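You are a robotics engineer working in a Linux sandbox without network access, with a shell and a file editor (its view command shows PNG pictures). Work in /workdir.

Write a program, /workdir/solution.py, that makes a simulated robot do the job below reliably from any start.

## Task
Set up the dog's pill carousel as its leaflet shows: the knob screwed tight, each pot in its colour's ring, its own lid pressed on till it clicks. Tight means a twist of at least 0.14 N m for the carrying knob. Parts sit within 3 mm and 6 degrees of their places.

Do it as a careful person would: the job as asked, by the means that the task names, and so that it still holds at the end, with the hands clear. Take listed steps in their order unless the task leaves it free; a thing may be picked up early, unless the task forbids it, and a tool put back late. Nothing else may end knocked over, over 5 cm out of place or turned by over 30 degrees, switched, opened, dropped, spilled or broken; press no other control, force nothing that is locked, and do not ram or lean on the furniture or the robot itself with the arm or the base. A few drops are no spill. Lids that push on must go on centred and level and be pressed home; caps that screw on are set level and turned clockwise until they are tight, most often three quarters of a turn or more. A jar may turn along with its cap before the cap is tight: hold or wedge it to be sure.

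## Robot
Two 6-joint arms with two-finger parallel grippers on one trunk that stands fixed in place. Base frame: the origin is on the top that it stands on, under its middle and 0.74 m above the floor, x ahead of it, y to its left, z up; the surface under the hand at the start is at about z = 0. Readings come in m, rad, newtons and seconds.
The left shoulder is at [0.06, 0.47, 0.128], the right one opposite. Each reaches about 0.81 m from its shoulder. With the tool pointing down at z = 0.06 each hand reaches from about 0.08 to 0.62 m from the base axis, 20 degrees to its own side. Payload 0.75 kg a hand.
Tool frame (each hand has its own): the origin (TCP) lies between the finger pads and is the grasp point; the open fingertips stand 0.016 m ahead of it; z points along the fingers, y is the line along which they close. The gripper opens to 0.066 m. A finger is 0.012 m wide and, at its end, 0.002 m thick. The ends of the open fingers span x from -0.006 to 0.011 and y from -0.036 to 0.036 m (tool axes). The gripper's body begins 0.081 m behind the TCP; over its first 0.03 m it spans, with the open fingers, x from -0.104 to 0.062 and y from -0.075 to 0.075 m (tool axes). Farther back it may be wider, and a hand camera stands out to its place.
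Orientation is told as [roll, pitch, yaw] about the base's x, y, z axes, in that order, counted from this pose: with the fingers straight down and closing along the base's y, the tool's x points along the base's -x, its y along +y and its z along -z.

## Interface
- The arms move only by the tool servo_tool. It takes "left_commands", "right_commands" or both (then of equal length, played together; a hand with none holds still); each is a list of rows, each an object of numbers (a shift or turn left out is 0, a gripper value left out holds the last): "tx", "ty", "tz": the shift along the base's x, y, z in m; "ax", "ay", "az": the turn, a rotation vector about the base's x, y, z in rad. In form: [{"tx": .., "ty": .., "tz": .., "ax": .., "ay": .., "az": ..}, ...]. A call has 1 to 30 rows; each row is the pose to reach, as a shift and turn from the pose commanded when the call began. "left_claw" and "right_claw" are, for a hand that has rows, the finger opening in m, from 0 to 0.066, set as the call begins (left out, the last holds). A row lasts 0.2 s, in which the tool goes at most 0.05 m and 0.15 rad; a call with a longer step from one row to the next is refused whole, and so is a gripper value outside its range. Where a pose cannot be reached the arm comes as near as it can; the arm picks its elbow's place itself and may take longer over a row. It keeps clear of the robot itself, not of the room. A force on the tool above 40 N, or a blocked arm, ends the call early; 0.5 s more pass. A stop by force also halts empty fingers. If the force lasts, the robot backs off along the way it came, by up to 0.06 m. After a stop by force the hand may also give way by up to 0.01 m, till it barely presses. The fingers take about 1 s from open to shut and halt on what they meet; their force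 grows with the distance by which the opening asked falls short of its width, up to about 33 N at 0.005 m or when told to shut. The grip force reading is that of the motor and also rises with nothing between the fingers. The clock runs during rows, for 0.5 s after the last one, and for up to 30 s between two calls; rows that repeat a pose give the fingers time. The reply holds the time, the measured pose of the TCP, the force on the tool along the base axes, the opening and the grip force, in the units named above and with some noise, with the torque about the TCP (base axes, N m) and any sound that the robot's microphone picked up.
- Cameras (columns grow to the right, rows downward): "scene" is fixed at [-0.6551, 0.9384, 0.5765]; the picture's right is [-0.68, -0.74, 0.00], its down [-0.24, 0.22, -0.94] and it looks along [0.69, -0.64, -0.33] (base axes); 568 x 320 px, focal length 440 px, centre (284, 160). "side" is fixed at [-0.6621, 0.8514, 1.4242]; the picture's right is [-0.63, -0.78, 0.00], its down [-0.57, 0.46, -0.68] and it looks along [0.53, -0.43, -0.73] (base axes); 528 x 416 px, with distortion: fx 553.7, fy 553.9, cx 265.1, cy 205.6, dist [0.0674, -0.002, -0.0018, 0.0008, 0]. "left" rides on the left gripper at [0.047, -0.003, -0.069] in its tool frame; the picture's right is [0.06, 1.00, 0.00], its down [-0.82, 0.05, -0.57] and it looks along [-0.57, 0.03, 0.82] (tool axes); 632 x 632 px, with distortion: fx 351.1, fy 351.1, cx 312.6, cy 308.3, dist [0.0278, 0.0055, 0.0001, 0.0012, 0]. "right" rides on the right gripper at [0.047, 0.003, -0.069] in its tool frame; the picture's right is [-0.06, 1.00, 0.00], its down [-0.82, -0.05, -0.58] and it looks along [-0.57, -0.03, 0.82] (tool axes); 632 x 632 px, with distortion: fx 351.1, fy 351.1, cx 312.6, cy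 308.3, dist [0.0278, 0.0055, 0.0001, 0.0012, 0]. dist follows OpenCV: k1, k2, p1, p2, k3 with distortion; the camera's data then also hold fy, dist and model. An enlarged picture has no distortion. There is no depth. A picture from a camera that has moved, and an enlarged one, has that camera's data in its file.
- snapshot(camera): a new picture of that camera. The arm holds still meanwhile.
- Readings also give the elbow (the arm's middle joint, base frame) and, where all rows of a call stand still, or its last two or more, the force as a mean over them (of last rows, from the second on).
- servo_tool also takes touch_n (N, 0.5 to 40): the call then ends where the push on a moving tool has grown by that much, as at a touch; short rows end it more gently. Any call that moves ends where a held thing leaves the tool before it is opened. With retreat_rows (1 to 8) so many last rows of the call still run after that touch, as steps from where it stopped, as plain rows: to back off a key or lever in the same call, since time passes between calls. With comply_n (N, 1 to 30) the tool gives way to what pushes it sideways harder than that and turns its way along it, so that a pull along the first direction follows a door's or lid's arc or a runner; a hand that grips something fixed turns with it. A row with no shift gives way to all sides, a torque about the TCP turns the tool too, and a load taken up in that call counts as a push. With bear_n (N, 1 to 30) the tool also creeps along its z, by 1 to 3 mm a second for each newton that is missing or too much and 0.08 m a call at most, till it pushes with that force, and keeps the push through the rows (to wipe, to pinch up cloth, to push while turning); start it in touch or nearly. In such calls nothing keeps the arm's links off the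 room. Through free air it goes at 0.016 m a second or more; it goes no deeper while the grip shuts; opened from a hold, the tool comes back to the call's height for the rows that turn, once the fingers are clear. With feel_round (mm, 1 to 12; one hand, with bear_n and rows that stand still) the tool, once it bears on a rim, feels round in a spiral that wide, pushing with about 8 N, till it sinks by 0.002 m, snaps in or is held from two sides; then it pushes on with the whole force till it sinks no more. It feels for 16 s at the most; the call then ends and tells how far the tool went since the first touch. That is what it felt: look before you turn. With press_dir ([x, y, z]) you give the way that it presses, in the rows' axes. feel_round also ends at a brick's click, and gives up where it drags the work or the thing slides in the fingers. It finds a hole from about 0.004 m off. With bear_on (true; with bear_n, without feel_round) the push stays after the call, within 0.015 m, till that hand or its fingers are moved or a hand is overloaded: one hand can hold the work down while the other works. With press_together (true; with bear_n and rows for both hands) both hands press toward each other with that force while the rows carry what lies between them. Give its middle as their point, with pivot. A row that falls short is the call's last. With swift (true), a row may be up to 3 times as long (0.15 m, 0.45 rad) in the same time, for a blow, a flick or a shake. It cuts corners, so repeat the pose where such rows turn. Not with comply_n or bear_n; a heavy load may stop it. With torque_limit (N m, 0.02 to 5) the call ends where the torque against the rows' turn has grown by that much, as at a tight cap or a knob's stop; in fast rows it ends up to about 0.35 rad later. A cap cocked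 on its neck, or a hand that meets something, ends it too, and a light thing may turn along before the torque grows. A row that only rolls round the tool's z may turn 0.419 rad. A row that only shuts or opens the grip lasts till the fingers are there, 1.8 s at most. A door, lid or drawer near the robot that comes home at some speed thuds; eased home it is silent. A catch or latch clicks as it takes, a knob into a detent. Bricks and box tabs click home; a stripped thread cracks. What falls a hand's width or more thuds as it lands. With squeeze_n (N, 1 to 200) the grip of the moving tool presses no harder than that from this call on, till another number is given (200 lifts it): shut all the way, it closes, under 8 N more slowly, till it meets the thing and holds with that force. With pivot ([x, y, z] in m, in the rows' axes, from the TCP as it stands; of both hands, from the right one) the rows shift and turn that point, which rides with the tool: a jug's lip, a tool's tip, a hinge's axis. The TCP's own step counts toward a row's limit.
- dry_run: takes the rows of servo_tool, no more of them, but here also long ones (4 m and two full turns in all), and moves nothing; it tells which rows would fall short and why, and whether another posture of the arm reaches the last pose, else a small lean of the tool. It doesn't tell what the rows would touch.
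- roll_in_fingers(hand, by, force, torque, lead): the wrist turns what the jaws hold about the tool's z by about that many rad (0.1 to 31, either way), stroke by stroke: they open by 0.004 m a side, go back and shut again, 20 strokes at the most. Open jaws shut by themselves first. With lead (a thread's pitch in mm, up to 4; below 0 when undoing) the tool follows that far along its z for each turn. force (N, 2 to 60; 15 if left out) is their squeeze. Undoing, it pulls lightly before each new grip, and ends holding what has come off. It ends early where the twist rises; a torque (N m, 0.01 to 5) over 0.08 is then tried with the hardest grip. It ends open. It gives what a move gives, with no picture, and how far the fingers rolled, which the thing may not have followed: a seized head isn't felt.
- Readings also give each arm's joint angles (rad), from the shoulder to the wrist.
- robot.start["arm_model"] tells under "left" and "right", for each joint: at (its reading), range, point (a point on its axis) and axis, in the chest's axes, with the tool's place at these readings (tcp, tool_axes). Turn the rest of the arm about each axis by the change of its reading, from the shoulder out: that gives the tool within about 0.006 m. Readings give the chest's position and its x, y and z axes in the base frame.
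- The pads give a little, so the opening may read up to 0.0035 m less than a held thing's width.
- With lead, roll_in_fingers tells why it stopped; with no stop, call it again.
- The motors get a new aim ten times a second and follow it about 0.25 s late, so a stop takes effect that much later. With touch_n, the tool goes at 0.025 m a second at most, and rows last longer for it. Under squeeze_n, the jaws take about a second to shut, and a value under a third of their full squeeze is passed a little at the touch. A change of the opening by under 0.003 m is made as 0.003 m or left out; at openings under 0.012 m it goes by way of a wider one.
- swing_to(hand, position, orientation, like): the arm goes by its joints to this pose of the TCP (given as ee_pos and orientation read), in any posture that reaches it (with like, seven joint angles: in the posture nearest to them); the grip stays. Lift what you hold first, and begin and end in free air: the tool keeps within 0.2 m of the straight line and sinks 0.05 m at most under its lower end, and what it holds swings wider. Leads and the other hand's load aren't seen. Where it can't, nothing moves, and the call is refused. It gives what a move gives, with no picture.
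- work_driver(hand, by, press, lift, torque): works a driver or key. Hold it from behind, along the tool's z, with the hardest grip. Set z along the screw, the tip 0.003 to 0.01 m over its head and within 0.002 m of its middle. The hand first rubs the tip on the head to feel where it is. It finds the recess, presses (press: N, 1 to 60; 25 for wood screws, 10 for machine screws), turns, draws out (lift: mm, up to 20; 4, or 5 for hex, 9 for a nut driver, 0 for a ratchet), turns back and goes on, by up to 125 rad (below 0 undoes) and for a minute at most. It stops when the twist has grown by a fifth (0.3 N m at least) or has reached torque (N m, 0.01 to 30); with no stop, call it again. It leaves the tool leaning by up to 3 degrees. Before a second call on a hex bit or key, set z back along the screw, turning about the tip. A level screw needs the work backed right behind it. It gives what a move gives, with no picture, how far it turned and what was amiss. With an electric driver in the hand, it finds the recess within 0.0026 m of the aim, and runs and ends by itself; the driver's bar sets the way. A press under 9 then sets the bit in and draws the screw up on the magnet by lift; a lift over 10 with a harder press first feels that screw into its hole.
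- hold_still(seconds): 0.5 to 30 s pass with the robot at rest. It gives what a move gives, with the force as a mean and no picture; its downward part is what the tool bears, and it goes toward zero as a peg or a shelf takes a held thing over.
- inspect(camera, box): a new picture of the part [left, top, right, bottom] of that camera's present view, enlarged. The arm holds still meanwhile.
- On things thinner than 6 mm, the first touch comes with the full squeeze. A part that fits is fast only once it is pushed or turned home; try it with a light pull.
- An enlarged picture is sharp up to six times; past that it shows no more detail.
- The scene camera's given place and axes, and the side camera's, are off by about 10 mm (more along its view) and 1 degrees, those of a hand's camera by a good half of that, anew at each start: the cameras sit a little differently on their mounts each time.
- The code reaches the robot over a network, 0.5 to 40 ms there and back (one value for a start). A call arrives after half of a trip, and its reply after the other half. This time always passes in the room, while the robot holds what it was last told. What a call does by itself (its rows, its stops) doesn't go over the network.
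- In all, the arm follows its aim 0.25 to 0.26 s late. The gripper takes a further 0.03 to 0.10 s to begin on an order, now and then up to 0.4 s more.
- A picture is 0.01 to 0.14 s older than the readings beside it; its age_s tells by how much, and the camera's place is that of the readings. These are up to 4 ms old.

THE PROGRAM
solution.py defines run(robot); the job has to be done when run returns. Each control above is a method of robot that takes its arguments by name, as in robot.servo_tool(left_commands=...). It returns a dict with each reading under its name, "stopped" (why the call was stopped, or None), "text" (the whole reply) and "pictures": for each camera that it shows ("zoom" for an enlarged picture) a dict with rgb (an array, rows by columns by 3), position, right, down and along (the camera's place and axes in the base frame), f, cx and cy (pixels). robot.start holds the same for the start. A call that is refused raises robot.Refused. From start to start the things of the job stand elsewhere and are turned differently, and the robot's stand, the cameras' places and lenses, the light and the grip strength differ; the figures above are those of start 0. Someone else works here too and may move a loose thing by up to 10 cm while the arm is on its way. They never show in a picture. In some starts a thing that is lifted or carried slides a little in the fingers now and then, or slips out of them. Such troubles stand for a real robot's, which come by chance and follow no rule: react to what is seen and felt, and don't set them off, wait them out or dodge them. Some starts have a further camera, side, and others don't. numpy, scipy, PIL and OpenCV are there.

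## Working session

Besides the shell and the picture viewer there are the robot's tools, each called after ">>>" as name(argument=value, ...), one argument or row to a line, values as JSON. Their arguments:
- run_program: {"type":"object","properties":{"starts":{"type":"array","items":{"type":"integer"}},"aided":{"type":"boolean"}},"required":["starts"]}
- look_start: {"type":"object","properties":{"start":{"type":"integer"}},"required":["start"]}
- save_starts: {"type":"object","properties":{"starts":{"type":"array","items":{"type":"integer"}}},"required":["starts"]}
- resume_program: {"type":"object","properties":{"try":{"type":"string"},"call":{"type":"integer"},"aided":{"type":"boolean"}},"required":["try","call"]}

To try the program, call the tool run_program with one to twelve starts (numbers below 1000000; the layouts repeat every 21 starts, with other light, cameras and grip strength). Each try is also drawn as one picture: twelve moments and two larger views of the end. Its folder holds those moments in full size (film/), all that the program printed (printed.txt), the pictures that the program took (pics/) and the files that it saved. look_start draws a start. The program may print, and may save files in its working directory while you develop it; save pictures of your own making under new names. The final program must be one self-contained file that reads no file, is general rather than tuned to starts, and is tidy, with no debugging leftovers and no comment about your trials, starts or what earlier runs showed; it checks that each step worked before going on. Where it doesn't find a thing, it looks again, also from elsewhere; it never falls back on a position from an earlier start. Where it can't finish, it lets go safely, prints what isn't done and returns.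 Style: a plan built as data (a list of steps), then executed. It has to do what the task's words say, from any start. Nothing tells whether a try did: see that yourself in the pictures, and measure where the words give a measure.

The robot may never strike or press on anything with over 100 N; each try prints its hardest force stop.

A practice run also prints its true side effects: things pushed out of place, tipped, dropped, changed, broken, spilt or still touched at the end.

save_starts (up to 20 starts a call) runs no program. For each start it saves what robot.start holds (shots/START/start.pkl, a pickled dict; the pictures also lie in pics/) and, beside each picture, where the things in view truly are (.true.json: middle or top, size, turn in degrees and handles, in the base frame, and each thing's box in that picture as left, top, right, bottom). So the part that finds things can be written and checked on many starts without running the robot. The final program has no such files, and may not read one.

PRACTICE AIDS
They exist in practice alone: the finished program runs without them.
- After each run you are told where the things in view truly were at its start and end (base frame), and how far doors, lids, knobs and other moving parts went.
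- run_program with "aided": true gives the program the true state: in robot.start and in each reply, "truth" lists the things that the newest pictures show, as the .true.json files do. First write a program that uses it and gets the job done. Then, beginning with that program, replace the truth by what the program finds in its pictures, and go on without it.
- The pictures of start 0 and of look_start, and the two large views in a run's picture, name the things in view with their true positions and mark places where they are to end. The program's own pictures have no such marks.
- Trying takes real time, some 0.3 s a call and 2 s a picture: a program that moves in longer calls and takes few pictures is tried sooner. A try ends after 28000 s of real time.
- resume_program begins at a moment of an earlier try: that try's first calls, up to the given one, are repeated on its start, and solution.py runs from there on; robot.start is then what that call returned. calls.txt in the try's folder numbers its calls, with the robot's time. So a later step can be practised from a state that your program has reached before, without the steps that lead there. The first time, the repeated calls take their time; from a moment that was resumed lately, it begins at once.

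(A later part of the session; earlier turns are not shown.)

```bash
cd /workdir && cat src/p1* src/p2*
```

```text
"""Set up a seven-day pill carousel: screw the knob on, seat the pots, press the lids on.

The arms are soft and their readings are off by several degrees, so each arm first calibrates
itself by looking at the carousel's base. Every later grasp and insertion is then steered by
fitting the outlines of the parts, which are all solids of revolution, to the hand camera's picture.
Units are metres, radians and newtons; poses are 4 x 4 matrices.
"""
from collections import namedtuple
from contextlib import suppress
from dataclasses import dataclass, field
from itertools import chain

import cv2
import numpy as np
from scipy.optimize import least_squares
from scipy.spatial.transform import Rotation


class Trouble(Exception):
    """A step did not go as planned."""


# ------------------------------------------------------------------------------ geometry

UP = np.array([0.0, 0.0, 1.0])
FINGERS_DOWN = np.diag([-1.0, 1.0, -1.0])
YAWS = np.arange(-np.pi, np.pi, np.pi / 18)
inv = np.linalg.inv
norm = np.linalg.norm


def turn(vector):
    return Rotation.from_rotvec(vector).as_matrix()


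def turn_vector(matrix):
    return Rotation.from_matrix(matrix).as_rotvec()


def about(axis, angle):
    """Rotation matrices about the x (0), y (1) or z (2) axis, for any array of angles."""
    i, j = (axis + 1) % 3, (axis + 2) % 3
    matrix = np.zeros(np.shape(angle) + (3, 3))
    matrix[..., axis, axis] = 1
    matrix[..., i, i] = matrix[..., j, j] = np.cos(angle)
    matrix[..., j, i] = np.sin(angle)
    matrix[..., i, j] = -np.sin(angle)
    return matrix


def pose(position=(0, 0, 0), rotation=np.eye(3)):
    matrix = np.zeros(np.broadcast_shapes(np.shape(position)[:-1], np.shape(rotation)[:-2]) + (4, 4))
    matrix[..., :3, :3], matrix[..., :3, 3], matrix[..., 3, 3] = rotation, position, 1
    return matrix


def twist(six):
    """The pose given by a shift and a rotation vector."""
    return pose(six[:3], turn(six[3:]))


def untwist(matrix):
    return np.concatenate([matrix[..., :3, 3], turn_vector(matrix[..., :3, :3])], -1)


def steps(start, goals):
    """The shifts and turns, along and about the base's axes, that lead from one pose to others."""
    return np.c_[goals[:, :3, 3] - start[:3, 3], turn_vector(goals[:, :3, :3] @ start[:3, :3].T)]


def placed(matrix, points):
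    return points @ np.swapaxes(matrix[..., :3, :3], -1, -2) + matrix[..., None, :3, 3]


def raised(matrix, height):
    return pose(UP * height) @ matrix


def unit(vector):
    return vector / norm(vector)


def heading(vector):
    return np.arctan2(vector[1], vector[0])


def wrap(angle):
    return (angle + np.pi) % (2 * np.pi) - np.pi


def swing(start, end):
    """The shortest rotation that takes one unit vector to another."""
    return Rotation.align_vectors([end], [start])[0].as_matrix()


def tilt(matrix):
    """How far a pose's z axis is from pointing up."""
    return np.arccos(np.clip(matrix[2, 2], -1, 1))


def level(matrix):
    """The nearest pose that stands upright on the table."""
    return pose(matrix[:3, 3] * [1, 1, 0], about(2, heading(matrix[:3, 0])))


def hand_axes(yaw, lean):
    """Tool axes with the fingers closing level; lean > 0 draws the tips back towards the camera's side."""
    return about(2, yaw) @ about(1, lean) @ FINGERS_DOWN


# ------------------------------------------------------------------------------ the parts

COLOURS = ("red", "orange", "yellow", "green", "blue", "purple", "pink")
# Each colour's range of hue, that range where the picture is overexposed, and its least saturation.
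LOOKS = {"red": ((-12, 10), (-12, 10), 0.55), "orange": ((10, 35), (10, 50), 0.68), "yellow": ((37, 70), (50, 70), 0.5),
         "green": ((80, 170), (80, 170), 0.35), "blue": ((200, 243), (190, 243), 0.42),
         "purple": ((248, 300), (248, 292), 0.35), "pink": ((305, 348), (292, 348), 0.25)}

# A part is a list of convex pieces, each a profile of (height, radius) from its underside up.
BASE_RADIUS, BASE_TOP, RING_TOP, RING_CIRCLE, STUD_TOP = 0.106, 0.02, 0.032, 0.061, 0.032
DISC = [(0.0054, 0.1047), (0.0067, BASE_RADIUS), (0.0182, BASE_RADIUS), (BASE_TOP, 0.1042)]
RING = [(BASE_TOP, 0.0218), (RING_TOP, 0.0218)]
FLUTED_HEAD = [(0.0575, 0.0076), (0.0634, 0.0158), (0.076, 0.0158), (0.0788, 0.013)]
SHAPES = {
    "pot": [[(0, 0.0174), (0.0006, 0.018), (0.033, 0.018), (0.034, 0.017)]],
    "lid": [[(0, 0.0212), (0.011, 0.0212), (0.0121, 0.0201)]],
    "knob": [[(0, 0.0178), (0.0096, 0.018), (0.0136, 0.014)], [(0.0136, 0.008), (0.0575, 0.008)], FLUTED_HEAD],
}
HEIGHT = {kind: pieces[-1][-1][0] for kind, pieces in SHAPES.items()}
RADIUS = {kind: max(r for piece in pieces for _, r in piece) for kind, pieces in SHAPES.items()}

Solid = namedtuple("Solid", "pose profile colour")


def ring_pose(colour):
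    """Where a colour's ring is on the base; the days run clockwise."""
    angle = np.pi / 2 - COLOURS.index(colour) * 2 * np.pi / len(COLOURS)
    return pose([RING_CIRCLE * np.cos(angle), RING_CIRCLE * np.sin(angle), 0])


def base_solids(where=np.eye(4)):
    return [Solid(where, DISC, "white")] + [Solid(where @ ring_pose(c), RING, c) for c in COLOURS]


def part_solids(kind, colour, where=np.eye(4)):
    return [Solid(where, profile, colour) for profile in SHAPES[kind]]


def shifted(matrix, solids):
    return [solid._replace(pose=matrix @ solid.pose) for solid in solids]


def bounds(solid):
    """Bottom, top and radius of the cylinder that encloses a solid."""
    return solid.profile[0][0], solid.profile[-1][0], max(r for _, r in solid.profile)


def rim_points(profile, count):
    angle = np.linspace(0, 2 * np.pi, count, endpoint=False)
    return np.vstack([np.c_[r * np.cos(angle), r * np.sin(angle), np.full(count, z)] for z, r in profile])


def distance_to(solid, points):
    """Signed distance of points from the cylinder that encloses a solid."""
    bottom, top, radius = bounds(solid)
    local = (points - solid.pose[:3, 3]) @ solid.pose[:3, :3]
    out = np.hypot(local[..., 0], local[..., 1]) - radius
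    beyond = np.maximum(bottom - local[..., 2], local[..., 2] - top)
    return np.hypot(np.maximum(out, 0), np.maximum(beyond, 0)) + np.minimum(np.maximum(out, beyond), 0)


def hides(solid, eye, points):
    """Which points lie behind or inside a solid's cylinder, as seen from the eye."""
    bottom, top, radius = bounds(solid)
    start = (eye - solid.pose[:3, 3]) @ solid.pose[:3, :3]
    ray = (points - eye) @ solid.pose[:3, :3] + 1e-12
    a, b = (ray[:, :2] ** 2).sum(1), ray[:, :2] @ start[:2]
    root = np.sqrt(np.maximum(b * b - a * (start[:2] @ start[:2] - radius ** 2), 0))
    ends = (np.array([[bottom], [top]]) - start[2]) / ray[:, 2]
    enter = np.maximum(np.maximum((-b - root) / a, ends.min(0)), 0)
    leave = np.minimum(np.minimum((-b + root) / a, ends.max(0)), 0.995)
    return enter < leave


# ------------------------------------------------------------------------------ the hand

OPEN = 0.066
TIP = np.array([0.0025, 0.0, 0.016])
# A finger's sections in the tool frame: z, least x, greatest x, thickness.
FINGER = [(0.016, -0.006, 0.011, 0.003), (-0.03, -0.014, 0.019, 0.02), (-0.081, -0.022, 0.027, 0.028)]
# Boxes in the tool frame: the gripper's body, the bracket behind it, the camera and the wrist.
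HAND_BOXES = [((-0.035, -0.075, -0.111), (0.04, 0.075, -0.081)), ((-0.13, -0.025, -0.15), (-0.035, 0.025, -0.092)),
              ((0.035, -0.02, -0.111), (0.062, 0.02, -0.069)), ((-0.04, -0.04, -0.22), (0.04, 0.04, -0.111))]


def finger_points(opening, side, depths, flare=0.0):
    """Points on one finger (side is +1 or -1) in the tool frame; flare adds a margin that grows from the tip up."""
    z, low, high, thick = np.array(FINGER[::-1]).T
    low, high, thick = (edge + way * flare * (TIP[2] - z) for edge, way in ((low, -1), (high, 1), (thick, 1)))
    return np.array([(x, side * (opening / 2 + y), depth) for depth in depths
                     for x in np.linspace(np.interp(depth, z, low), np.interp(depth, z, high), 3)
                     for y in (0, np.interp(depth, z, thick))])


def box_points(low, high):
    axes = [np.linspace(a, b, 2 + int((b - a) / 0.028)) for a, b in zip(low, high)]
    points = np.stack(np.meshgrid(*axes), -1).reshape(-1, 3)
    return points[(np.isclose(points, low) | np.isclose(points, high)).any(1)]


BODY_POINTS = np.vstack([box_points(*box) for box in HAND_BOXES])


def both_fingers(opening):
    depths = (0.016, 0.008, 0, -0.01, -0.02, -0.03, -0.045, -0.06)
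    return np.vstack([finger_points(opening, side, depths, 0.07) for side in (1, -1)])


def lowest(tools, points):
    """The height of the lowest of these points of the hand, at each tool pose."""
    return placed(tools, points)[..., 2].min(-1)

# ------------------------------------------------------------------------------ seeing

Fit = namedtuple("Fit", "pose information support count")


class View:
    """A hand camera's picture, sorted by colour, with the pose from which it was taken."""

    def __init__(self, picture):
        self.focal = np.array([picture["f"], picture.get("fy", picture["f"])], float)
        self.centre = np.array([picture["cx"], picture["cy"]], float)
        self.distortion = np.array(picture.get("dist", np.zeros(5)), float)
        self.image = cv2.GaussianBlur(picture["rgb"].astype(np.float32) / 255, (0, 0), 0.7)
        self.size = np.array(self.image.shape[1::-1])
        self.pose = camera_pose(picture)
        self.fingers = np.zeros(self.image.shape[:2], np.uint8)
        hue, saturation, value = cv2.split(cv2.cvtColor(self.image, cv2.COLOR_RGB2HSV))
        masks = {colour: tint(colour, hue, saturation, value) > LOOKS[colour][2] for colour in COLOURS}
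        masks["table"] = (hue > 12) & (hue < 38) & (saturation > 0.3) & ~masks["orange"]
        masks["white"] = (saturation < 0.25) & (value > 0.3)
        masks["grey"] = (saturation < 0.3) & (value > 0.06)
        self.value = value
        self.masks = {name: mask.astype(np.uint8) for name, mask in masks.items()}

    def distort(self, local):
        """Pixels of points that are given in the camera's own frame."""
        depth = np.maximum(local[..., 2], 1e-3)
        x, y = np.clip(local[..., 0] / depth, -9, 9), np.clip(local[..., 1] / depth, -9, 9)
        k1, k2, p1, p2, k3 = self.distortion
        r2 = np.minimum(x * x + y * y, 3)
        gain = 1 + r2 * (k1 + r2 * (k2 + r2 * k3))
        bent = np.stack([x * gain + 2 * p1 * x * y + p2 * (r2 + 2 * x * x),
                         y * gain + p1 * (r2 + 2 * y * y) + 2 * p2 * x * y], -1)
        return bent * self.focal + self.centre

    def local(self, points):
        return (points - self.pose[:3, 3]) @ self.pose[:3, :3]

    def pixels(self, points):
        return self.distort(self.local(points))

    def on_plane(self, pixels, height):
        """Where the rays through the pixels meet the level plane at that height."""
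        matrix = np.array([[self.focal[0], 0, self.centre[0]], [0, self.focal[1], self.centre[1]], [0, 0, 1]])
        flat = cv2.undistortPoints(np.reshape(pixels, (-1, 1, 2)).astype(float), matrix, self.distortion)[:, 0]
        rays = np.c_[flat, np.ones(len(flat))] @ self.pose[:3, :3].T
        return self.pose[:3, 3] + rays * ((height - self.pose[2, 3]) / np.minimum(rays[:, 2:], -1e-3))

    @staticmethod
    def sample(image, pixels, outside=0):
        pixels = np.asarray(pixels, np.float32)
        flat = pixels if pixels.ndim == 3 else pixels[None]
        smooth = cv2.INTER_NEAREST if image.dtype == np.uint8 else cv2.INTER_LINEAR
        values = cv2.remap(image, flat, None, smooth, borderMode=cv2.BORDER_CONSTANT, borderValue=(outside,) * 3)
        return values if pixels.ndim == 3 else values[0]

    def shows(self, points):
        """Which points are within the picture and not behind a finger."""
        return self.sample(self.fingers, self.pixels(points), outside=1) == 0

    def shadow(self, clouds, margin=0):
        """A mask of the convex hulls of these clouds of points."""
        mask = np.zeros(self.image.shape[:2], np.uint8)
        for cloud in clouds:
            local = self.local(cloud)
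            local = local[local[:, 2] > 0.004]
            if len(local) > 2:
                cv2.fillConvexPoly(mask, cv2.convexHull(self.distort(local).round().astype(np.int32)), 1)
        return cv2.dilate(mask, round_kernel(margin)) if margin else mask

    def silhouette(self, solids, margin=0):
        return self.shadow([placed(s.pose, rim_points(s.profile, 32)) for s in solids], margin)

    def outline(self, solid):
        """Points along a solid's outline, with their outward normals in the picture."""
        points = placed(solid.pose, rim_points(solid.profile, 120))
        local = self.local(points)
        ahead = local[:, 2] > 0.01
        if ahead.sum() < 30:
            return np.zeros((0, 3)), np.zeros((0, 2))
        points, flat = points[ahead], local[ahead, :2] / local[ahead, 2:] * self.focal
        hull = cv2.convexHull(flat.astype(np.float32), returnPoints=False)[:, 0]
        hull = np.r_[hull, hull[0]]
        length = np.r_[0, np.cumsum(norm(np.diff(flat[hull], axis=0), axis=1))]
        count = int(np.clip(length[-1] / 3, 24, 600))
        along = (np.arange(count) + 0.5) * length[-1] / count
        k = np.searchsorted(length, along) - 1
        share = ((along - length[k]) / (length[k + 1] - length[k]))[:, None]
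        first, second = points[hull[k]], points[hull[k + 1]]
        tangent = self.pixels(second) - self.pixels(first)
        normal = np.c_[tangent[:, 1], -tangent[:, 0]] / np.maximum(norm(tangent, axis=1), 1e-9)[:, None]
        return first * (1 - share) + second * share, normal

    def edges(self, pixels, normals, colour, reach):
        """Along each normal, the nearest edge that has this colour on its inner side only."""
        steps = np.arange(-reach - 4, reach + 4.01, 0.5)
        lines = pixels[:, None] + normals[:, None] * steps[None, :, None]
        shade = self.sample(self.image, lines)
        slope = np.pad(norm(shade[:, 2:] - shade[:, :-2], axis=2), ((0, 0), (1, 1)))
        hidden = self.sample(self.fingers, lines, outside=1)
        i = np.arange(8, len(steps) - 8)
        good = slope[:, i] >= np.maximum.reduce([slope[:, i + k] for k in range(-4, 5)])
        good &= (slope[:, i] > 0.025) & (hidden[:, i - 4] + hidden[:, i + 6] == 0)
        if colour in COLOURS:
            strength = tint(colour, *cv2.split(cv2.cvtColor(shade, cv2.COLOR_RGB2HSV)))
            inner = np.maximum(strength[:, i - 3], strength[:, i - 5])
            outer = np.minimum(strength[:, i + 4], strength[:, i + 7])
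            least = LOOKS[colour][2]
            good &= (inner > np.maximum(0.6 * least, outer + 0.08)) & ((outer < least) | (reach < 4))
        else:
            inner = self.sample(self.masks[colour], lines)
            outer = self.sample(self.masks["table"], lines) if colour == "white" else 1 - inner
            differs = outer[:, i + 4] + outer[:, i + 6] == 2
            if colour == "grey":
                differs |= shade[:, i + 4, 1] > 1.3 * shade[:, i - 4, 1]
            good &= (inner[:, i - 3] + inner[:, i - 5] > 0) & differs
        rows = np.arange(len(pixels))
        best = np.where(good, np.abs(steps[i]), np.inf).argmin(1)
        before, peak, after = (slope[rows, i[best] + k] for k in (-1, 0, 1))
        offset = steps[i[best]] + 0.25 * (before - after) / np.minimum(before - 2 * peak + after, -1e-9)
        return pixels + normals * offset[:, None], good[rows, best]

    def match(self, solids, others, reach):
        """Pair the visible outline points of the solids with edges.

        Returns the points, their normals, the edges, how many pixels off they may be, each one's share
        in the verdict (a long outline does not outvote the short ones), and how many points were visible.
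        """
        pairs, count, votes = [(np.zeros((0, 3)), np.zeros((0, 2)), np.zeros((0, 2)), np.zeros(0), np.zeros(0))], 0, 1e-9
        for solid in solids:
            points, normals = self.outline(solid)
            if not len(points):
                continue
            pixels = self.pixels(points)
            seen = self.sample(self.fingers, pixels + 3 * normals, outside=1) == 0
            behind = points + (points - self.pose[:3, 3]) * 2
            for other in solids + others:
                if other is not solid and other.profile != DISC:
                    alike = other.colour == solid.colour
                    seen &= ~hides(other, self.pose[:3, 3], behind if alike else points)
            if seen.any():
                rough = 0.0007 if solid.profile == FLUTED_HEAD else 0.00025
                leeway = max(1, rough * self.focal[0] / norm(points.mean(0) - self.pose[:3, 3]))
                edge, found = self.edges(pixels[seen], normals[seen], solid.colour, round(reach + leeway - 1))
                vote = min(1, 50 / seen.sum())
                pairs.append((points[seen][found], normals[seen][found], edge[found],
                              np.full(found.sum(), leeway), np.full(found.sum(), vote)))
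                count, votes = count + seen.sum(), votes + vote * seen.sum()
        points, normals, edges, leeway, shares = (np.concatenate(column) for column in zip(*pairs))
        return points, normals, edges, leeway, shares / votes, count

    def fit(self, solids, guess, doubt, search, others=()):
        """Move a body (solids in its own frame) from the guess until its outline lies on the picture's edges.

        doubt holds the guess's standard deviations along and about the body's axes, search is how far
        away (m) edges are first looked for, and others are known solids that may hide the body.
        """
        where, weight = guess, np.asarray(doubt, float) ** -2
        first = np.clip(search * self.focal[0] / norm(self.local(guess[:3, 3])), 2, 60)
        reaches = [first] + [r for r in (40, 27, 18, 12, 8, 5, 3) if r <= first] + [2, 2]
        for reach in reaches:
            points, normals, edges, leeway, shares, count = self.match(shifted(where, solids), list(others), reach)
            if len(points) < 6:
                return Fit(guess, np.zeros((6, 6)), 0.0, count)
            points, scale = placed(inv(where), points), np.maximum(leeway / 2, reach / 4)
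            for _ in range(5):
                local = self.local(placed(where, points))
                miss = ((self.distort(local) - edges) * normals).sum(1)
                pull = normals * self.focal
                pull = np.c_[pull, -(pull * local[:, :2]).sum(1) / local[:, 2]] / local[:, 2:]
                pull = pull @ self.pose[:3, :3].T @ where[:3, :3]
                jacobian = np.c_[pull, np.cross(points, pull)]
                weighted = jacobian.T / (4 * (scale ** 2 + miss ** 2))
                information = weighted @ jacobian
                slope = weighted @ miss + weight * untwist(inv(guess) @ where)
                where = where @ twist(-np.linalg.solve(information + np.diag(weight), slope))
        return Fit(where, information, shares[np.abs(miss) < leeway].sum(), count)

    def brightness(self, where, height, radius):
        """Brightness at the visible points of a circle round a body's axis."""
        points = placed(where, rim_points([(height, radius)], 36))
        return self.sample(self.value, self.pixels(points))[self.shows(points)]

    def blobs(self, colour, ignore):
        """Filled outlines of the patches of a colour, leaving out what lies in the mask."""
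        mask = cv2.morphologyEx(self.masks[colour] & (1 - (ignore | self.fingers)), cv2.MORPH_OPEN, round_kernel(1))
        mask = cv2.morphologyEx(mask, cv2.MORPH_CLOSE, round_kernel(2))
        for contour in cv2.findContours(mask, cv2.RETR_EXTERNAL, cv2.CHAIN_APPROX_SIMPLE)[0]:
            if cv2.contourArea(contour) > 100:
                yield cv2.drawContours(np.zeros_like(mask), [contour], 0, 1, -1)

    def search_base(self):
        """The level pose at which the pattern of seven coloured rings best matches the picture."""
        cell, pad = 0.004, 16
        xs, ys = np.arange(-0.1, 0.7, cell), np.arange(-0.5, 0.5, cell)
        pixels = self.pixels(np.stack(np.meshgrid(xs, ys, [(BASE_TOP + RING_TOP) / 2]), -1)[:, :, 0])
        spot, disc = (round_kernel(round(r / cell)).astype(np.float32) for r in (0.024, BASE_RADIUS))
        band = round_kernel(round(0.14 / cell)).astype(np.float32) - np.pad(disc, round(0.14 / cell) - len(disc) // 2)

        def share(name, kernel):
            return cv2.filter2D(self.sample(self.masks[name], pixels).astype(np.float32), -1, kernel / kernel.sum())

        maps = {colour: np.pad(np.minimum(share(colour, spot), 0.45), pad) for colour in COLOURS}
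        on_table = np.minimum(share("table", band) / 0.3, 1) * (share("table", disc) < 0.25)
        best = (-1, None)
        for yaw in np.arange(0, 2 * np.pi, 0.07):
            score = 0
            for colour, found in maps.items():
                j, i = pad + np.round(about(2, yaw) @ ring_pose(colour)[:3, 3] / cell).astype(int)[:2]
                score = score + found[i:i + len(ys), j:j + len(xs)]
            score = score * on_table
            i, j = np.unravel_index(score.argmax(), score.shape)
            if score[i, j] > best[0]:
                best = (score[i, j], pose([xs[j], ys[i], 0], about(2, yaw)))
        return best[1] if best[0] > 0.8 else None


def tint(colour, hue, saturation, value):
    """How strongly pixels show a colour, allowing for the way in which overexposure shifts and bleaches it."""
    glare = np.clip((value - 0.92) / 0.06, 0, 1)
    low, high = (usual + glare * (bright - usual) for usual, bright in zip(*LOOKS[colour][:2]))
    return (saturation + glare * np.minimum(saturation, 0.15)) * ((hue - low) % 360 < high - low) * (value > 0.06)


def round_kernel(radius):
    return cv2.getStructuringElement(cv2.MORPH_ELLIPSE, (2 * radius + 1, 2 * radius + 1))


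def camera_pose(picture):
    axes = np.c_[picture["right"], picture["down"], picture["along"]]
    return pose(picture["position"], Rotation.from_matrix(axes).as_matrix())
```

```bash
cd /workdir && cat src/p3* src/p4*
```

```text
# ------------------------------------------------------------------------------ the arms

ROW_KEYS = ("tx", "ty", "tz", "ax", "ay", "az")
MOST_ROWS = 30
MOST_LEAD = 0.06
FINEST = np.array([0.0008, 0.0008, 0.001, 0.002, 0.002, 0.004])
# Joint ranges used in planning; shoulder and elbow are counted from the stretched, upright arm.
JOINT_LOW = np.array([-2.9, -1.2, 0.22, -2.2, 0.25, -2.95])
JOINT_HIGH = np.array([2.9, 1.38, 2.82, 2.2, 2.14, 2.95])
JOINT_STIFFNESS = np.array([430, 430, 150, 55, 55, 25])
# An arm's errors: six joint offsets, the camera's shift and turn on its mount, three sag factors.
ERROR_MEAN = np.r_[np.zeros(12), 0.005, 0.005, 0.004]
ERROR_DOUBT = np.r_[0.025, 0.012, 0.015, 0.04, 0.04, 0.04, 0.004, 0.004, 0.008, 0.008, 0.008, 0.008, 0.008, 0.004, 0.003]


class Arm:
    """One arm. Poses and joint angles are true ones, corrected for the arm's errors, unless called read."""

    def __init__(self, robot, side):
        self.robot, self.side, self.reply = robot, side, robot.start
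        model = robot.start["arm_model"][side]
        shoulder, elbow, wrist = (np.array(model["point"][k]) for k in (1, 3, 5))
        self.shoulder = shoulder + robot.start["chest position"]
        self.lengths = norm(elbow - shoulder), norm(wrist - elbow), norm(model["tcp"] - wrist)
        self.inward = -np.sign(self.shoulder[1])
        self.guard = Solid(pose(self.shoulder * [1, 1, 0] + [0.004, 0, 0]), [(-0.1, 0.111), (0.08, 0.111)], None)
        self.mount = inv(self.read_pose()) @ camera_pose(robot.start["pictures"][side])
        self.errors = ERROR_MEAN.copy()
        self.calibrated = False
        self.opening = OPEN
        self.load = self.in_hand = self.span = None
        self.heard = ""
        # A joint rests off its command: by lead under the arm's weight, give or take band for its friction.
        self.command = self.read_q
        self.lead = np.zeros(6)
        self.band = np.array([0.003, 0.006, 0.003, 0.001, 0.001, 0.002])
        self.way = np.zeros(6)

    # ---- kinematics

    def links(self, q):
        """Axes of the upper arm, forearm, wrist and tool; the z axis of each points along it."""
        upper = about(2, q[..., 0]) @ about(1, q[..., 1])
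        fore = upper @ about(1, q[..., 2])
        wrist = fore @ about(2, q[..., 3]) @ about(1, q[..., 4])
        return upper, fore, wrist, wrist @ about(2, q[..., 5])

    def forward(self, q):
        upper, fore, _, tool = self.links(q)
        return pose(self.shoulder + sum(link[..., 2] * size for link, size in zip((upper, fore, tool), self.lengths)), tool)

    def inverse(self, tool):
        """Joint angles for tool poses, with the elbow up; a pose too far away gives a stretched elbow."""
        upper, fore, hand = self.lengths
        wrist = tool[..., :3, 3] - tool[..., :3, 2] * hand - self.shoulder
        waist = np.arctan2(wrist[..., 1], wrist[..., 0])
        elbow = np.arccos(np.clip(((wrist ** 2).sum(-1) - upper ** 2 - fore ** 2) / (2 * upper * fore), -1, 0.985))
        shoulder = (np.arctan2(np.hypot(wrist[..., 0], wrist[..., 1]), wrist[..., 2])
                    - np.arctan2(fore * np.sin(elbow), upper + fore * np.cos(elbow)))
        rest = np.swapaxes(about(2, waist) @ about(1, shoulder + elbow), -1, -2) @ tool[..., :3, :3]
        return np.stack([waist, shoulder, elbow, np.arctan2(rest[..., 1, 2], rest[..., 0, 2]),
                         np.arccos(np.clip(rest[..., 2, 2], -1, 1)), np.arctan2(rest[..., 2, 1], -rest[..., 2, 0])], -1)

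    def reaches(self, tool):
        q = self.inverse(tool) - self.errors[:6]
        return ((q > JOINT_LOW) & (q < JOINT_HIGH)).all(-1)

    def guard_gap(self, tools, points):
        """How far these points of the hand stay from the zone round the arm's foot that the robot will not enter."""
        return distance_to(self.guard, placed(self.forward(self.inverse(tools) - self.errors[:6]), points)).min(-1)

    def correction(self, q, errors):
        """What has to be added to joint readings: their offsets and the sag under the arm's weight."""
        upper, fore, wrist, tool = self.links(q)
        hand = np.cross(tool[..., 2], -UP)
        sag = np.zeros(q.shape)
        sag[..., 2] = errors[12] * ((np.cross(fore[..., 2], -UP) + 0.2 * hand) * upper[..., 1]).sum(-1)
        sag[..., 3] = errors[13] * (hand * fore[..., 2]).sum(-1)
        sag[..., 4] = errors[14] * (hand * wrist[..., 1]).sum(-1)
        return errors[:6] + sag

    def true_camera(self, read_q, errors):
        return self.forward(read_q + self.correction(read_q, errors)) @ self.mount @ twist(errors[6:12])

    def read_pose(self):
        rotation = Rotation.from_euler("xyz", self.reply[f"{self.side}_orientation"]).as_matrix()
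        return pose(self.reply[f"{self.side}_ee_pos"], rotation @ FINGERS_DOWN)

    @property
    def read_q(self):
        return self.inverse(self.read_pose())

    @property
    def q(self):
        return self.read_q + self.correction(self.read_q, self.errors)

    @property
    def pose(self):
        return self.forward(self.q)

    @property
    def camera(self):
        """The camera's pose in the tool frame."""
        return self.mount @ twist(self.errors[6:12])

    @property
    def width(self):
        return self.reply[f"{self.side}_grip_width"]

    @property
    def holding(self):
        return self.load is not None and self.width > self.span - 0.007

    @property
    def torque(self):
        """The twist about the upright that the hand meets."""
        return self.reply[f"{self.side}_moment"][2]

    # ---- looking

    def look(self):
        """A picture from this hand, with the fingers masked; view.tool is the tool's pose at that moment."""
        view = View(self.robot.snapshot(camera=self.side)["pictures"][self.side])
        view.read_q = self.inverse(view.pose @ inv(self.mount))
        view.pose = self.true_camera(view.read_q, self.errors)
        view.tool = view.pose @ inv(self.camera)
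        depths = np.linspace(FINGER[0][0], FINGER[-1][0], 12)
        fingers = [placed(view.tool, finger_points(self.width, side, depths)) for side in (1, -1)]
        view.fingers = view.shadow(fingers, 4 if self.calibrated else 12)
        log('  pic', _dump(None, self.side))
        return view

    # ---- moving

    def servo(self, commands, **options):
        """Play a list of joint commands in one call. Returns why it ended early, or None."""
        rows = steps(self.forward(self.command), self.forward(np.asarray(commands)))
        options[f"{self.side}_commands"] = [dict(zip(ROW_KEYS, map(float, row))) for row in rows]
        self.reply = self.robot.servo_tool(**options)
        stopped = self.reply["stopped"] or next((why for key, why in self.reply.items() if "out of reach" in key), None)
        self.command = self.read_q + self.lead if stopped else commands[-1]
        self.heard += f" {self.reply.get('heard', '')}"
        if self.reply.get('heard') or stopped: log('  !!', self.side, self.reply['clock'], self.reply.get('heard'), str(stopped)[:110], self.read_q.round(2))
        return stopped

    def spaced(self, path, step):
        """Evenly spaced joint positions along a path, at most step (m) and three times that (rad) apart."""
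        fine = np.vstack([np.linspace(a, b, 8, endpoint=False) for a, b in zip(path, path[1:])] + [path[-1:]])
        tools = self.forward(fine)
        moves = untwist(inv(tools[:-1]) @ tools[1:])
        length = np.r_[0, np.cumsum(np.maximum(norm(moves[:, :3], axis=1), norm(moves[:, 3:], axis=1) / 3) + 1e-9)]
        marks = np.linspace(0, length[-1], int(np.ceil(length[-1] / step)) + 1)
        return np.stack([np.interp(marks, length, joint) for joint in fine.T], -1)

    def follow(self, path, step=0.032, free=True):
        """Go through true joint positions, leading each joint by its friction in the way it has to go.

        A move that ends in free air shows how far the joints fall short, and the leads are adjusted by that.
        """
        path = np.atleast_2d(path)
        path = self.spaced(np.vstack([self.read_q, path - self.correction(path, self.errors)]), step)
        ways, anchor, way = [], path[0], np.zeros(6)
        for q in path[1:]:
            moving = np.abs(q - anchor) > FINEST
            way, anchor = np.where(moving, np.sign(q - anchor), way), np.where(moving, q, anchor)
            ways.append(way)
        commands = path[1:] + self.lead + self.band * np.array(ways)
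        self.play(np.vstack([commands, commands[-1:]]))
        if free:
            short = path[-1] - self.read_q
            turned = (way * self.way < 0) & (np.abs(path[-1] - path[0]).max() < 0.05)
            self.band = np.clip(self.band + turned * np.clip(0.2 * (way * short - 0.001), -0.002, 0.001), 0, 0.015)
            lead = self.command - self.read_q - self.band * way
            self.lead = np.clip(0.25 * self.lead + 0.75 * lead, -MOST_LEAD, MOST_LEAD)
            if np.abs(self.lead).max() > 0.035: log('  lead', self.lead.round(3))
        self.way = np.where(way != 0, way, self.way)

    def play(self, commands):
        """Send joint commands in as many calls as they need, with no row longer than is allowed."""
        rows = [self.command]
        for command in commands:
            rows.extend(self.spaced(np.array([rows[-1], command]), 0.045)[1:])
        for first in range(1, len(rows), MOST_ROWS):
            stopped = self.servo(rows[first:first + MOST_ROWS])
            if stopped:
                raise Trouble(f"the {self.side} arm was stopped: {stopped}")

    def reset(self):
        """Command the present pose outright; after a stop, the command is not known otherwise."""
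        self.command = self.read_q + self.lead
        goal = self.forward(self.command)
        angles = Rotation.from_matrix(goal[:3, :3] @ FINGERS_DOWN).as_euler("xyz")
        with suppress(self.robot.Refused):
            self.reply = self.robot.swing_to(hand=self.side, position=goal[:3, 3].tolist(), orientation=angles.tolist(),
                                             like=self.reply[f"{self.side}_joint angles"])

    def miss(self, goal):
        """How far the fingertips are from where they are to be; a turn counts with a lever of 5 cm."""
        error = untwist(inv(goal @ pose(TIP)) @ self.pose @ pose(TIP))
        return max(norm(error[:3]), 0.05 * norm(error[3:5]))

    def settle(self, goal, within, tries=6):
        """Correct the tool's pose in free air until it is that near the goal; tells whether it got there."""
        for _ in range(tries):
            if self.miss(goal) < within:
                return True
            self.follow(self.inverse(goal))
        return self.miss(goal) < within

    def slide(self, goal, step=0.01, free=True):
        """Move the tool along a straight line."""
        start = self.pose
        shift, rotation = goal[:3, 3] - start[:3, 3], turn_vector(goal[:3, :3] @ start[:3, :3].T)
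        shares = np.linspace(0, 1, 3 + int(norm(shift) / 0.01 + norm(rotation) / 0.05))[1:, None]
        tools = pose(start[:3, 3] + shares * shift, turn(shares * rotation) @ start[:3, :3])
        self.follow(self.inverse(tools), step, free)

    def press(self, force):
        """Bear straight down on what the tool touches, by leading each joint for the torque that it lacks."""
        felt = np.r_[self.reply[f"{self.side}_contact_force"], self.reply[f"{self.side}_moment"]]
        levers = steps(self.forward(self.read_q), self.forward(self.read_q + 1e-5 * np.eye(6))) / 1e-5
        change = levers @ (felt - [0, 0, force, 0, 0, 0]) / JOINT_STIFFNESS
        self.play(self.command + np.outer([0.5, 1, 1], change))

    def sink(self, force):
        """Bear down until the tool goes no deeper."""
        for _ in range(6):
            before = self.pose[2, 3]
            self.press(force)
            if before - self.pose[2, 3] < 0.0006:
                return

    def feel_in(self):
        """Feel round on a rim until the held thing drops in."""
        self.servo([self.command] * 4, bear_n=12, feel_round=4, press_dir=[0, 0, -1])

    def lower_to_touch(self):
        """Creep down until something is met."""
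        self.servo([self.command] * 15, bear_n=5, press_dir=[0, 0, -1])
        self.reset()

    def relax(self):
        """Stop pushing, but stay in touch."""
        self.play([self.inverse(raised(self.forward(self.read_q + self.lead), -0.0007))] * 2)

    def claw(self, opening, **options):
        """Set the fingers' opening, with the arm at rest, and wait until they are there."""
        if abs(opening - self.opening) > 0.001:
            self.opening = float(opening)
            self.servo([self.command] * 4, **{f"{self.side}_claw": self.opening}, **options)

    def grip(self, span):
        """Shut the fingers; tells whether they met something of that width."""
        self.claw(0, squeeze_n=200)
        self.span = span
        return abs(self.width - span + 0.0015) < 0.004


def solve_errors(arm, sightings):
    """The arm's errors that best explain its sightings of the base, each (read joints, base as seen, weights).

    The base may have been moved between two sightings, so breaks in the series are tried as well.
    Returns the errors, the base's last pose and the mean squared misfit.
    """
    joints, seen, weights = (np.array(column) for column in zip(*sightings))

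    def solve(breaks, errors):
        period = np.searchsorted(sorted(breaks), np.arange(len(seen)), side="right")
        found = arm.true_camera(joints, errors) @ seen
        rough = np.array([found[period == k][0] for k in range(len(breaks) + 1)])
        start = np.r_[errors, np.c_[rough[:, :2, 3], np.arctan2(rough[:, 1, 0], rough[:, 0, 0])].ravel()]

        def bases(x):
            flat = x[len(errors):].reshape(-1, 3)
            return pose(flat * [1, 1, 0], about(2, flat[:, 2]))

        def misfit(x):
            gaps = untwist(inv(arm.true_camera(joints, x[:len(errors)]) @ seen) @ bases(x)[period])
            return np.r_[(weights @ gaps[..., None]).ravel(), (x[:len(errors)] - ERROR_MEAN) / ERROR_DOUBT]

        best = least_squares(misfit, start, x_scale=0.01, loss="soft_l1", f_scale=2, max_nfev=30)
        return best.cost + 15 * len(breaks), best.x[:len(errors)], bases(best.x)[-1], breaks, np.mean(best.fun ** 2)

    best = solve([], arm.errors)
    while best[4] > 3 and len(best[3]) < min(2, len(seen) - 1):
        other = min((solve(best[3] + [k], ERROR_MEAN) for k in range(1, len(seen)) if k not in best[3]),
                    key=lambda solution: solution[0])
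        if other[0] >= best[0]:
            break
        best = other
    return best[1], best[2], best[4]


def sighting(view, fit):
    """What solve_errors needs to know about one fit of the base."""
    spread = inv(fit.information + np.eye(6)) + np.diag([2e-4] * 3 + [1e-3] * 3) ** 2
    return view.read_q, inv(view.pose) @ fit.pose, np.linalg.cholesky(inv(spread)).T


# ------------------------------------------------------------------------------ the bench

LID_DEPTH = 0.009
MAP_CELL = 0.01
MAP_X, MAP_Y = np.arange(0.0, 0.9, MAP_CELL), np.arange(-0.9, 0.9, MAP_CELL)


@dataclass(eq=False)
class Part:
    kind: str
    colour: str
    pose: np.ndarray = None
    seated: bool = False
    clicked: bool = False
    lift: float = 0.0  # how far a seated part still is above its place
    last_seen: np.ndarray = None
    tried: list = field(default_factory=list)  # tool poses that have been used on it

    def __str__(self):
        return "the knob" if self.kind == "knob" else f"the {self.colour} {self.kind}"

    @property
    def seat(self):
        """Where it belongs, in the base's frame."""
        if self.kind == "knob":
            return pose(UP * BASE_TOP)
        return raised(ring_pose(self.colour), BASE_TOP + (HEIGHT["pot"] - LID_DEPTH) * (self.kind == "lid"))

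    @property
    def middle(self):
        return self.pose[:3, 3] + self.pose[:3, 2] * HEIGHT[self.kind] / 2

    def lose(self):
        if self.pose is not None:
            self.last_seen = self.middle
        self.pose, self.seated = None, False

    def solids(self, where=np.eye(4)):
        return part_solids(self.kind, self.colour, where)

    def looks_right(self, view, where):
        """Its own colour has to prevail, and the end that faces the camera has to be open or shut as it should."""
        if self.kind == "knob":
            return True
        patch = view.silhouette(self.solids(where)) > 0
        if max(COLOURS, key=lambda colour: view.masks[colour][patch].sum()) != self.colour:
            return False
        facing = unit(view.pose[:3, 3] - where[:3, 3]) @ where[:3, 2]
        inside, rim = (view.brightness(where, HEIGHT[self.kind] * (facing > 0), radius) for radius in (0.009, 0.0165))
        if min(len(inside), len(rim)) < 20 or abs(facing) < 0.3:
            return False
        return (np.median(inside) < 0.7 * np.percentile(rim, 75)) == ((self.kind == "pot") == (facing > 0))


def centred(kind, middle, axes):
    return pose(middle - axes[:, 2] * HEIGHT[kind] / 2, axes)


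def lying(kind, middle, yaw):
    """The pose of a part on its side on the table, with its axis heading that way and its own x axis up."""
    droop = 0.04 if kind == "knob" else 0
    axes = about(2, yaw) @ about(1, droop) @ np.array([[0, 0, 1], [0, -1, 0], [1, 0, 0]])
    return centred(kind, middle * [1, 1, 0] + UP * (RADIUS[kind] - droop * HEIGHT[kind] / 2), axes)


def resting(kind, where):
    """The nearest pose in which a part stands or lies on the table."""
    middle = where[:3, 3] + where[:3, 2] * HEIGHT[kind] / 2
    if abs(where[2, 2]) < 0.7:
        return lying(kind, middle, heading(where[:3, 2]))
    axes = swing(where[:3, 2], UP * np.sign(where[2, 2])) @ where[:3, :3]
    return centred(kind, middle * [1, 1, 0] + UP * HEIGHT[kind] / 2, axes)


def on_table(kind, where):
    rest = resting(kind, where)
    return abs(where[2, 3] - rest[2, 3]) < 0.006 and where[:3, 2] @ rest[:3, 2] > 0.99


def doubt_of(kind, where, spread):
    """How a loose part that is about in this pose may differ from it, along and about its own axes."""
    if not on_table(kind, where):
        return [spread, spread, spread, 25 * spread, 25 * spread, 1e-4]
    if abs(where[2, 2]) > 0.7:
        return [spread, spread, 0.0007, 0.004, 0.004, 1e-4]
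    return [0.0007, spread, spread, 25 * spread, 0.004, 1e-4]


class Bench:
    """What is known about the table: the base, the parts, the robot's own fixtures and the backdrop."""

    def __init__(self, shoulders):
        self.base = None
        self.parts = {(kind, colour): Part(kind, colour) for kind in ("pot", "lid") for colour in COLOURS}
        self.parts["knob", "grey"] = Part("knob", "grey")
        self.fixtures = [Solid(pose(), [(0, 0.048), (0.05, 0.048)], None),
                         Solid(pose(rotation=about(1, -0.27)), [(0, 0.036), (0.7, 0.036)], None)]
        for shoulder in shoulders:
            foot = pose(shoulder * [1, 1, 0])
            self.fixtures += [Solid(foot, [(0, 0.105), (0.02, 0.105)], None), Solid(foot, [(0, 0.065), (0.16, 0.065)], None)]
        self.bare = np.zeros((len(MAP_Y), len(MAP_X)), np.uint8)
        self.backdrop = np.full(len(MAP_Y), 0.4)

    def move_base(self, where):
        self.base = where
        for part in self.parts.values():
            if part.seated:
                part.pose = where @ raised(part.seat, part.lift)

    def loose(self, without=()):
        parts = [part for part in self.parts.values() if part.pose is not None and not part.seated]
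        return [solid for part in parts if part not in without for solid in part.solids(part.pose)]

    def carousel(self, without=()):
        """The base with all that is seated on it, in its own frame."""
        parts = [part for part in self.parts.values() if part.seated and part not in without]
        return base_solids() + [solid for part in parts for solid in part.solids(raised(part.seat, part.lift))]

    def solids(self, without=()):
        return self.loose(without) + (shifted(self.base, self.carousel(without)) if self.base is not None else [])

    def patches(self, view, part):
        """Patches of the part's colour that do not belong to the carousel."""
        return view.blobs(part.colour, view.silhouette(shifted(self.base, self.carousel()[1:]), 2))

    def usual_poses(self, view, part):
        """Poses on the table that would explain a patch: the knob on its side, the other parts upright."""
        for blob in self.patches(view, part):
            around = (cv2.dilate(blob, round_kernel(9)) > cv2.dilate(blob, round_kernel(3))) & (view.fingers == 0)
            if view.masks["table"][around].sum() < 0.3 * around.sum():
                continue
            if part.kind == "knob":
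                spots = view.on_plane(np.argwhere(blob)[::3, ::-1], RADIUS["knob"] - 0.0013)
                spread, axes = np.linalg.eigh(np.cov(spots[:, :2].T))
                if 0.012 < spread[1] ** 0.5 < 0.045 and spread[0] ** 0.5 < 0.02:
                    yield from (lying("knob", spots.mean(0), heading(way * axes[:, 1])) for way in (1, -1))
                continue
            depth = cv2.distanceTransform(blob, cv2.DIST_L2, 5)
            for _ in range(2):
                _, radius, _, centre = cv2.minMaxLoc(depth)
                spot = view.on_plane(centre, HEIGHT[part.kind] / 2)[0]
                if 0.008 < radius * view.local(spot)[2] / view.focal[0] < 0.03:
                    yield pose(spot * [1, 1, 0])
                cv2.circle(depth, centre, round(1.5 * radius), 0, -1)

    def fallen_poses(self, view, part):
        """Poses that would explain a patch if the part has fallen: any way up, on the table or on the carousel."""
        kind, half = part.kind, HEIGHT[part.kind] / 2
        for blob in self.patches(view, part):
            centre = np.argwhere(blob).mean(0)[::-1]
            spot = view.on_plane(centre, half)[0]
            if not 0.015 < blob.sum() ** 0.5 * view.local(spot)[2] / view.focal[0] < 0.09:
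                continue
            over_base = norm((spot - self.base[:3, 3])[:2]) < BASE_RADIUS + 0.04
            for floor in (0, BASE_TOP, RING_TOP, BASE_TOP + HEIGHT["pot"]) if over_base else (0,):
                upright, lower = (view.on_plane(centre, floor + height)[0] for height in (half, RADIUS[kind]))
                yield from (centred(kind, upright, axes) for axes in (np.eye(3), FINGERS_DOWN))
                yield from (raised(lying(kind, lower, yaw), floor) for yaw in YAWS[::3])

    def spot(self, view, part, fallen=False):
        """The best fit of a loose part in this picture, or None."""
        others = self.solids([p for p in self.parts.values() if p.colour == part.colour and not p.seated])
        guesses = [*self.usual_poses(view, part), *(self.fallen_poses(view, part) if fallen else [])]
        fits = [view.fit(part.solids(), guess, doubt_of(part.kind, guess, 0.01), 0.008, others)
                for guess in guesses if norm(view.local(guess[:3, 3])) < 0.6]
        fits = [fit for fit in fits if fit.support > 0.5 and fit.count > 25 and part.looks_right(view, fit.pose)]
        return max(fits, key=lambda fit: fit.support, default=None)

    def map_table(self, view):
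        """Note where bare table is seen. The backdrop (leaflet, wall) begins where it ends, row by row."""
        cells = np.stack(np.meshgrid(MAP_X, MAP_Y, [0.0]), -1)[:, :, 0]
        clear = cv2.morphologyEx(view.masks["table"], cv2.MORPH_OPEN, round_kernel(4))
        self.bare |= view.sample(clear, view.pixels(cells)) & (norm(cells - view.pose[:3, 3], axis=2) < 0.7)
        self.bare |= distance_to(Solid(self.base, DISC, None), cells) < 0.02
        hidden = cv2.morphologyEx(1 - self.bare, cv2.MORPH_OPEN, round_kernel(4)) & (MAP_X > 0.4)
        self.backdrop = MAP_X[hidden.argmax(1)]

    def clearance(self, tools, points, without=()):
        """For each tool pose, the least distance of these points of the hand from anything on the table."""
        points = placed(tools, points)
        gap = np.full(points.shape[:-1], 1.0)
        low, high = points.reshape(-1, 3).min(0) - 0.17, points.reshape(-1, 3).max(0) + 0.17
        for solid in self.solids(without) + self.fixtures:
            if (solid.pose[:2, 3] > low[:2]).all() and (solid.pose[:2, 3] < high[:2]).all():
                gap = np.minimum(gap, distance_to(solid, points))
        nearest = np.min([np.roll(self.backdrop, k) for k in range(-2, 3)], 0)
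        limit = np.minimum(np.interp(points[..., 1], MAP_Y, nearest) + 0.35 * points[..., 2], max(nearest.max(), 0.6))
        return np.minimum(gap, limit - points[..., 0]).min(-1)

    def free_spots(self, part, shoulders, radius):
        """Places near the part where that radius of table is open, well within reach from these shoulders."""
        spots = np.stack(np.meshgrid(np.arange(0.08, 0.5, 0.03), np.arange(-0.6, 0.6, 0.03), [0.0]), -1).reshape(-1, 3)
        reach = norm((spots[:, None] - shoulders)[..., :2], axis=2)
        room = self.clearance(pose(spots), np.array([UP * 0.01]), [part]) - radius
        cost = (norm(spots - part.middle, axis=1) + 10 * np.maximum(0.05 - room, 0)
                + 10 * np.maximum(np.abs(reach - 0.41) - 0.11, 0).max(1))
        cost[room < 0.012] = np.inf
        chosen = []
        while len(chosen) < 6 and np.isfinite(cost.min()):
            chosen.append(spots[cost.argmin()])
            cost[norm(spots - chosen[-1], axis=1) < 0.05] = np.inf
        return np.reshape(chosen, (-1, 3))
```

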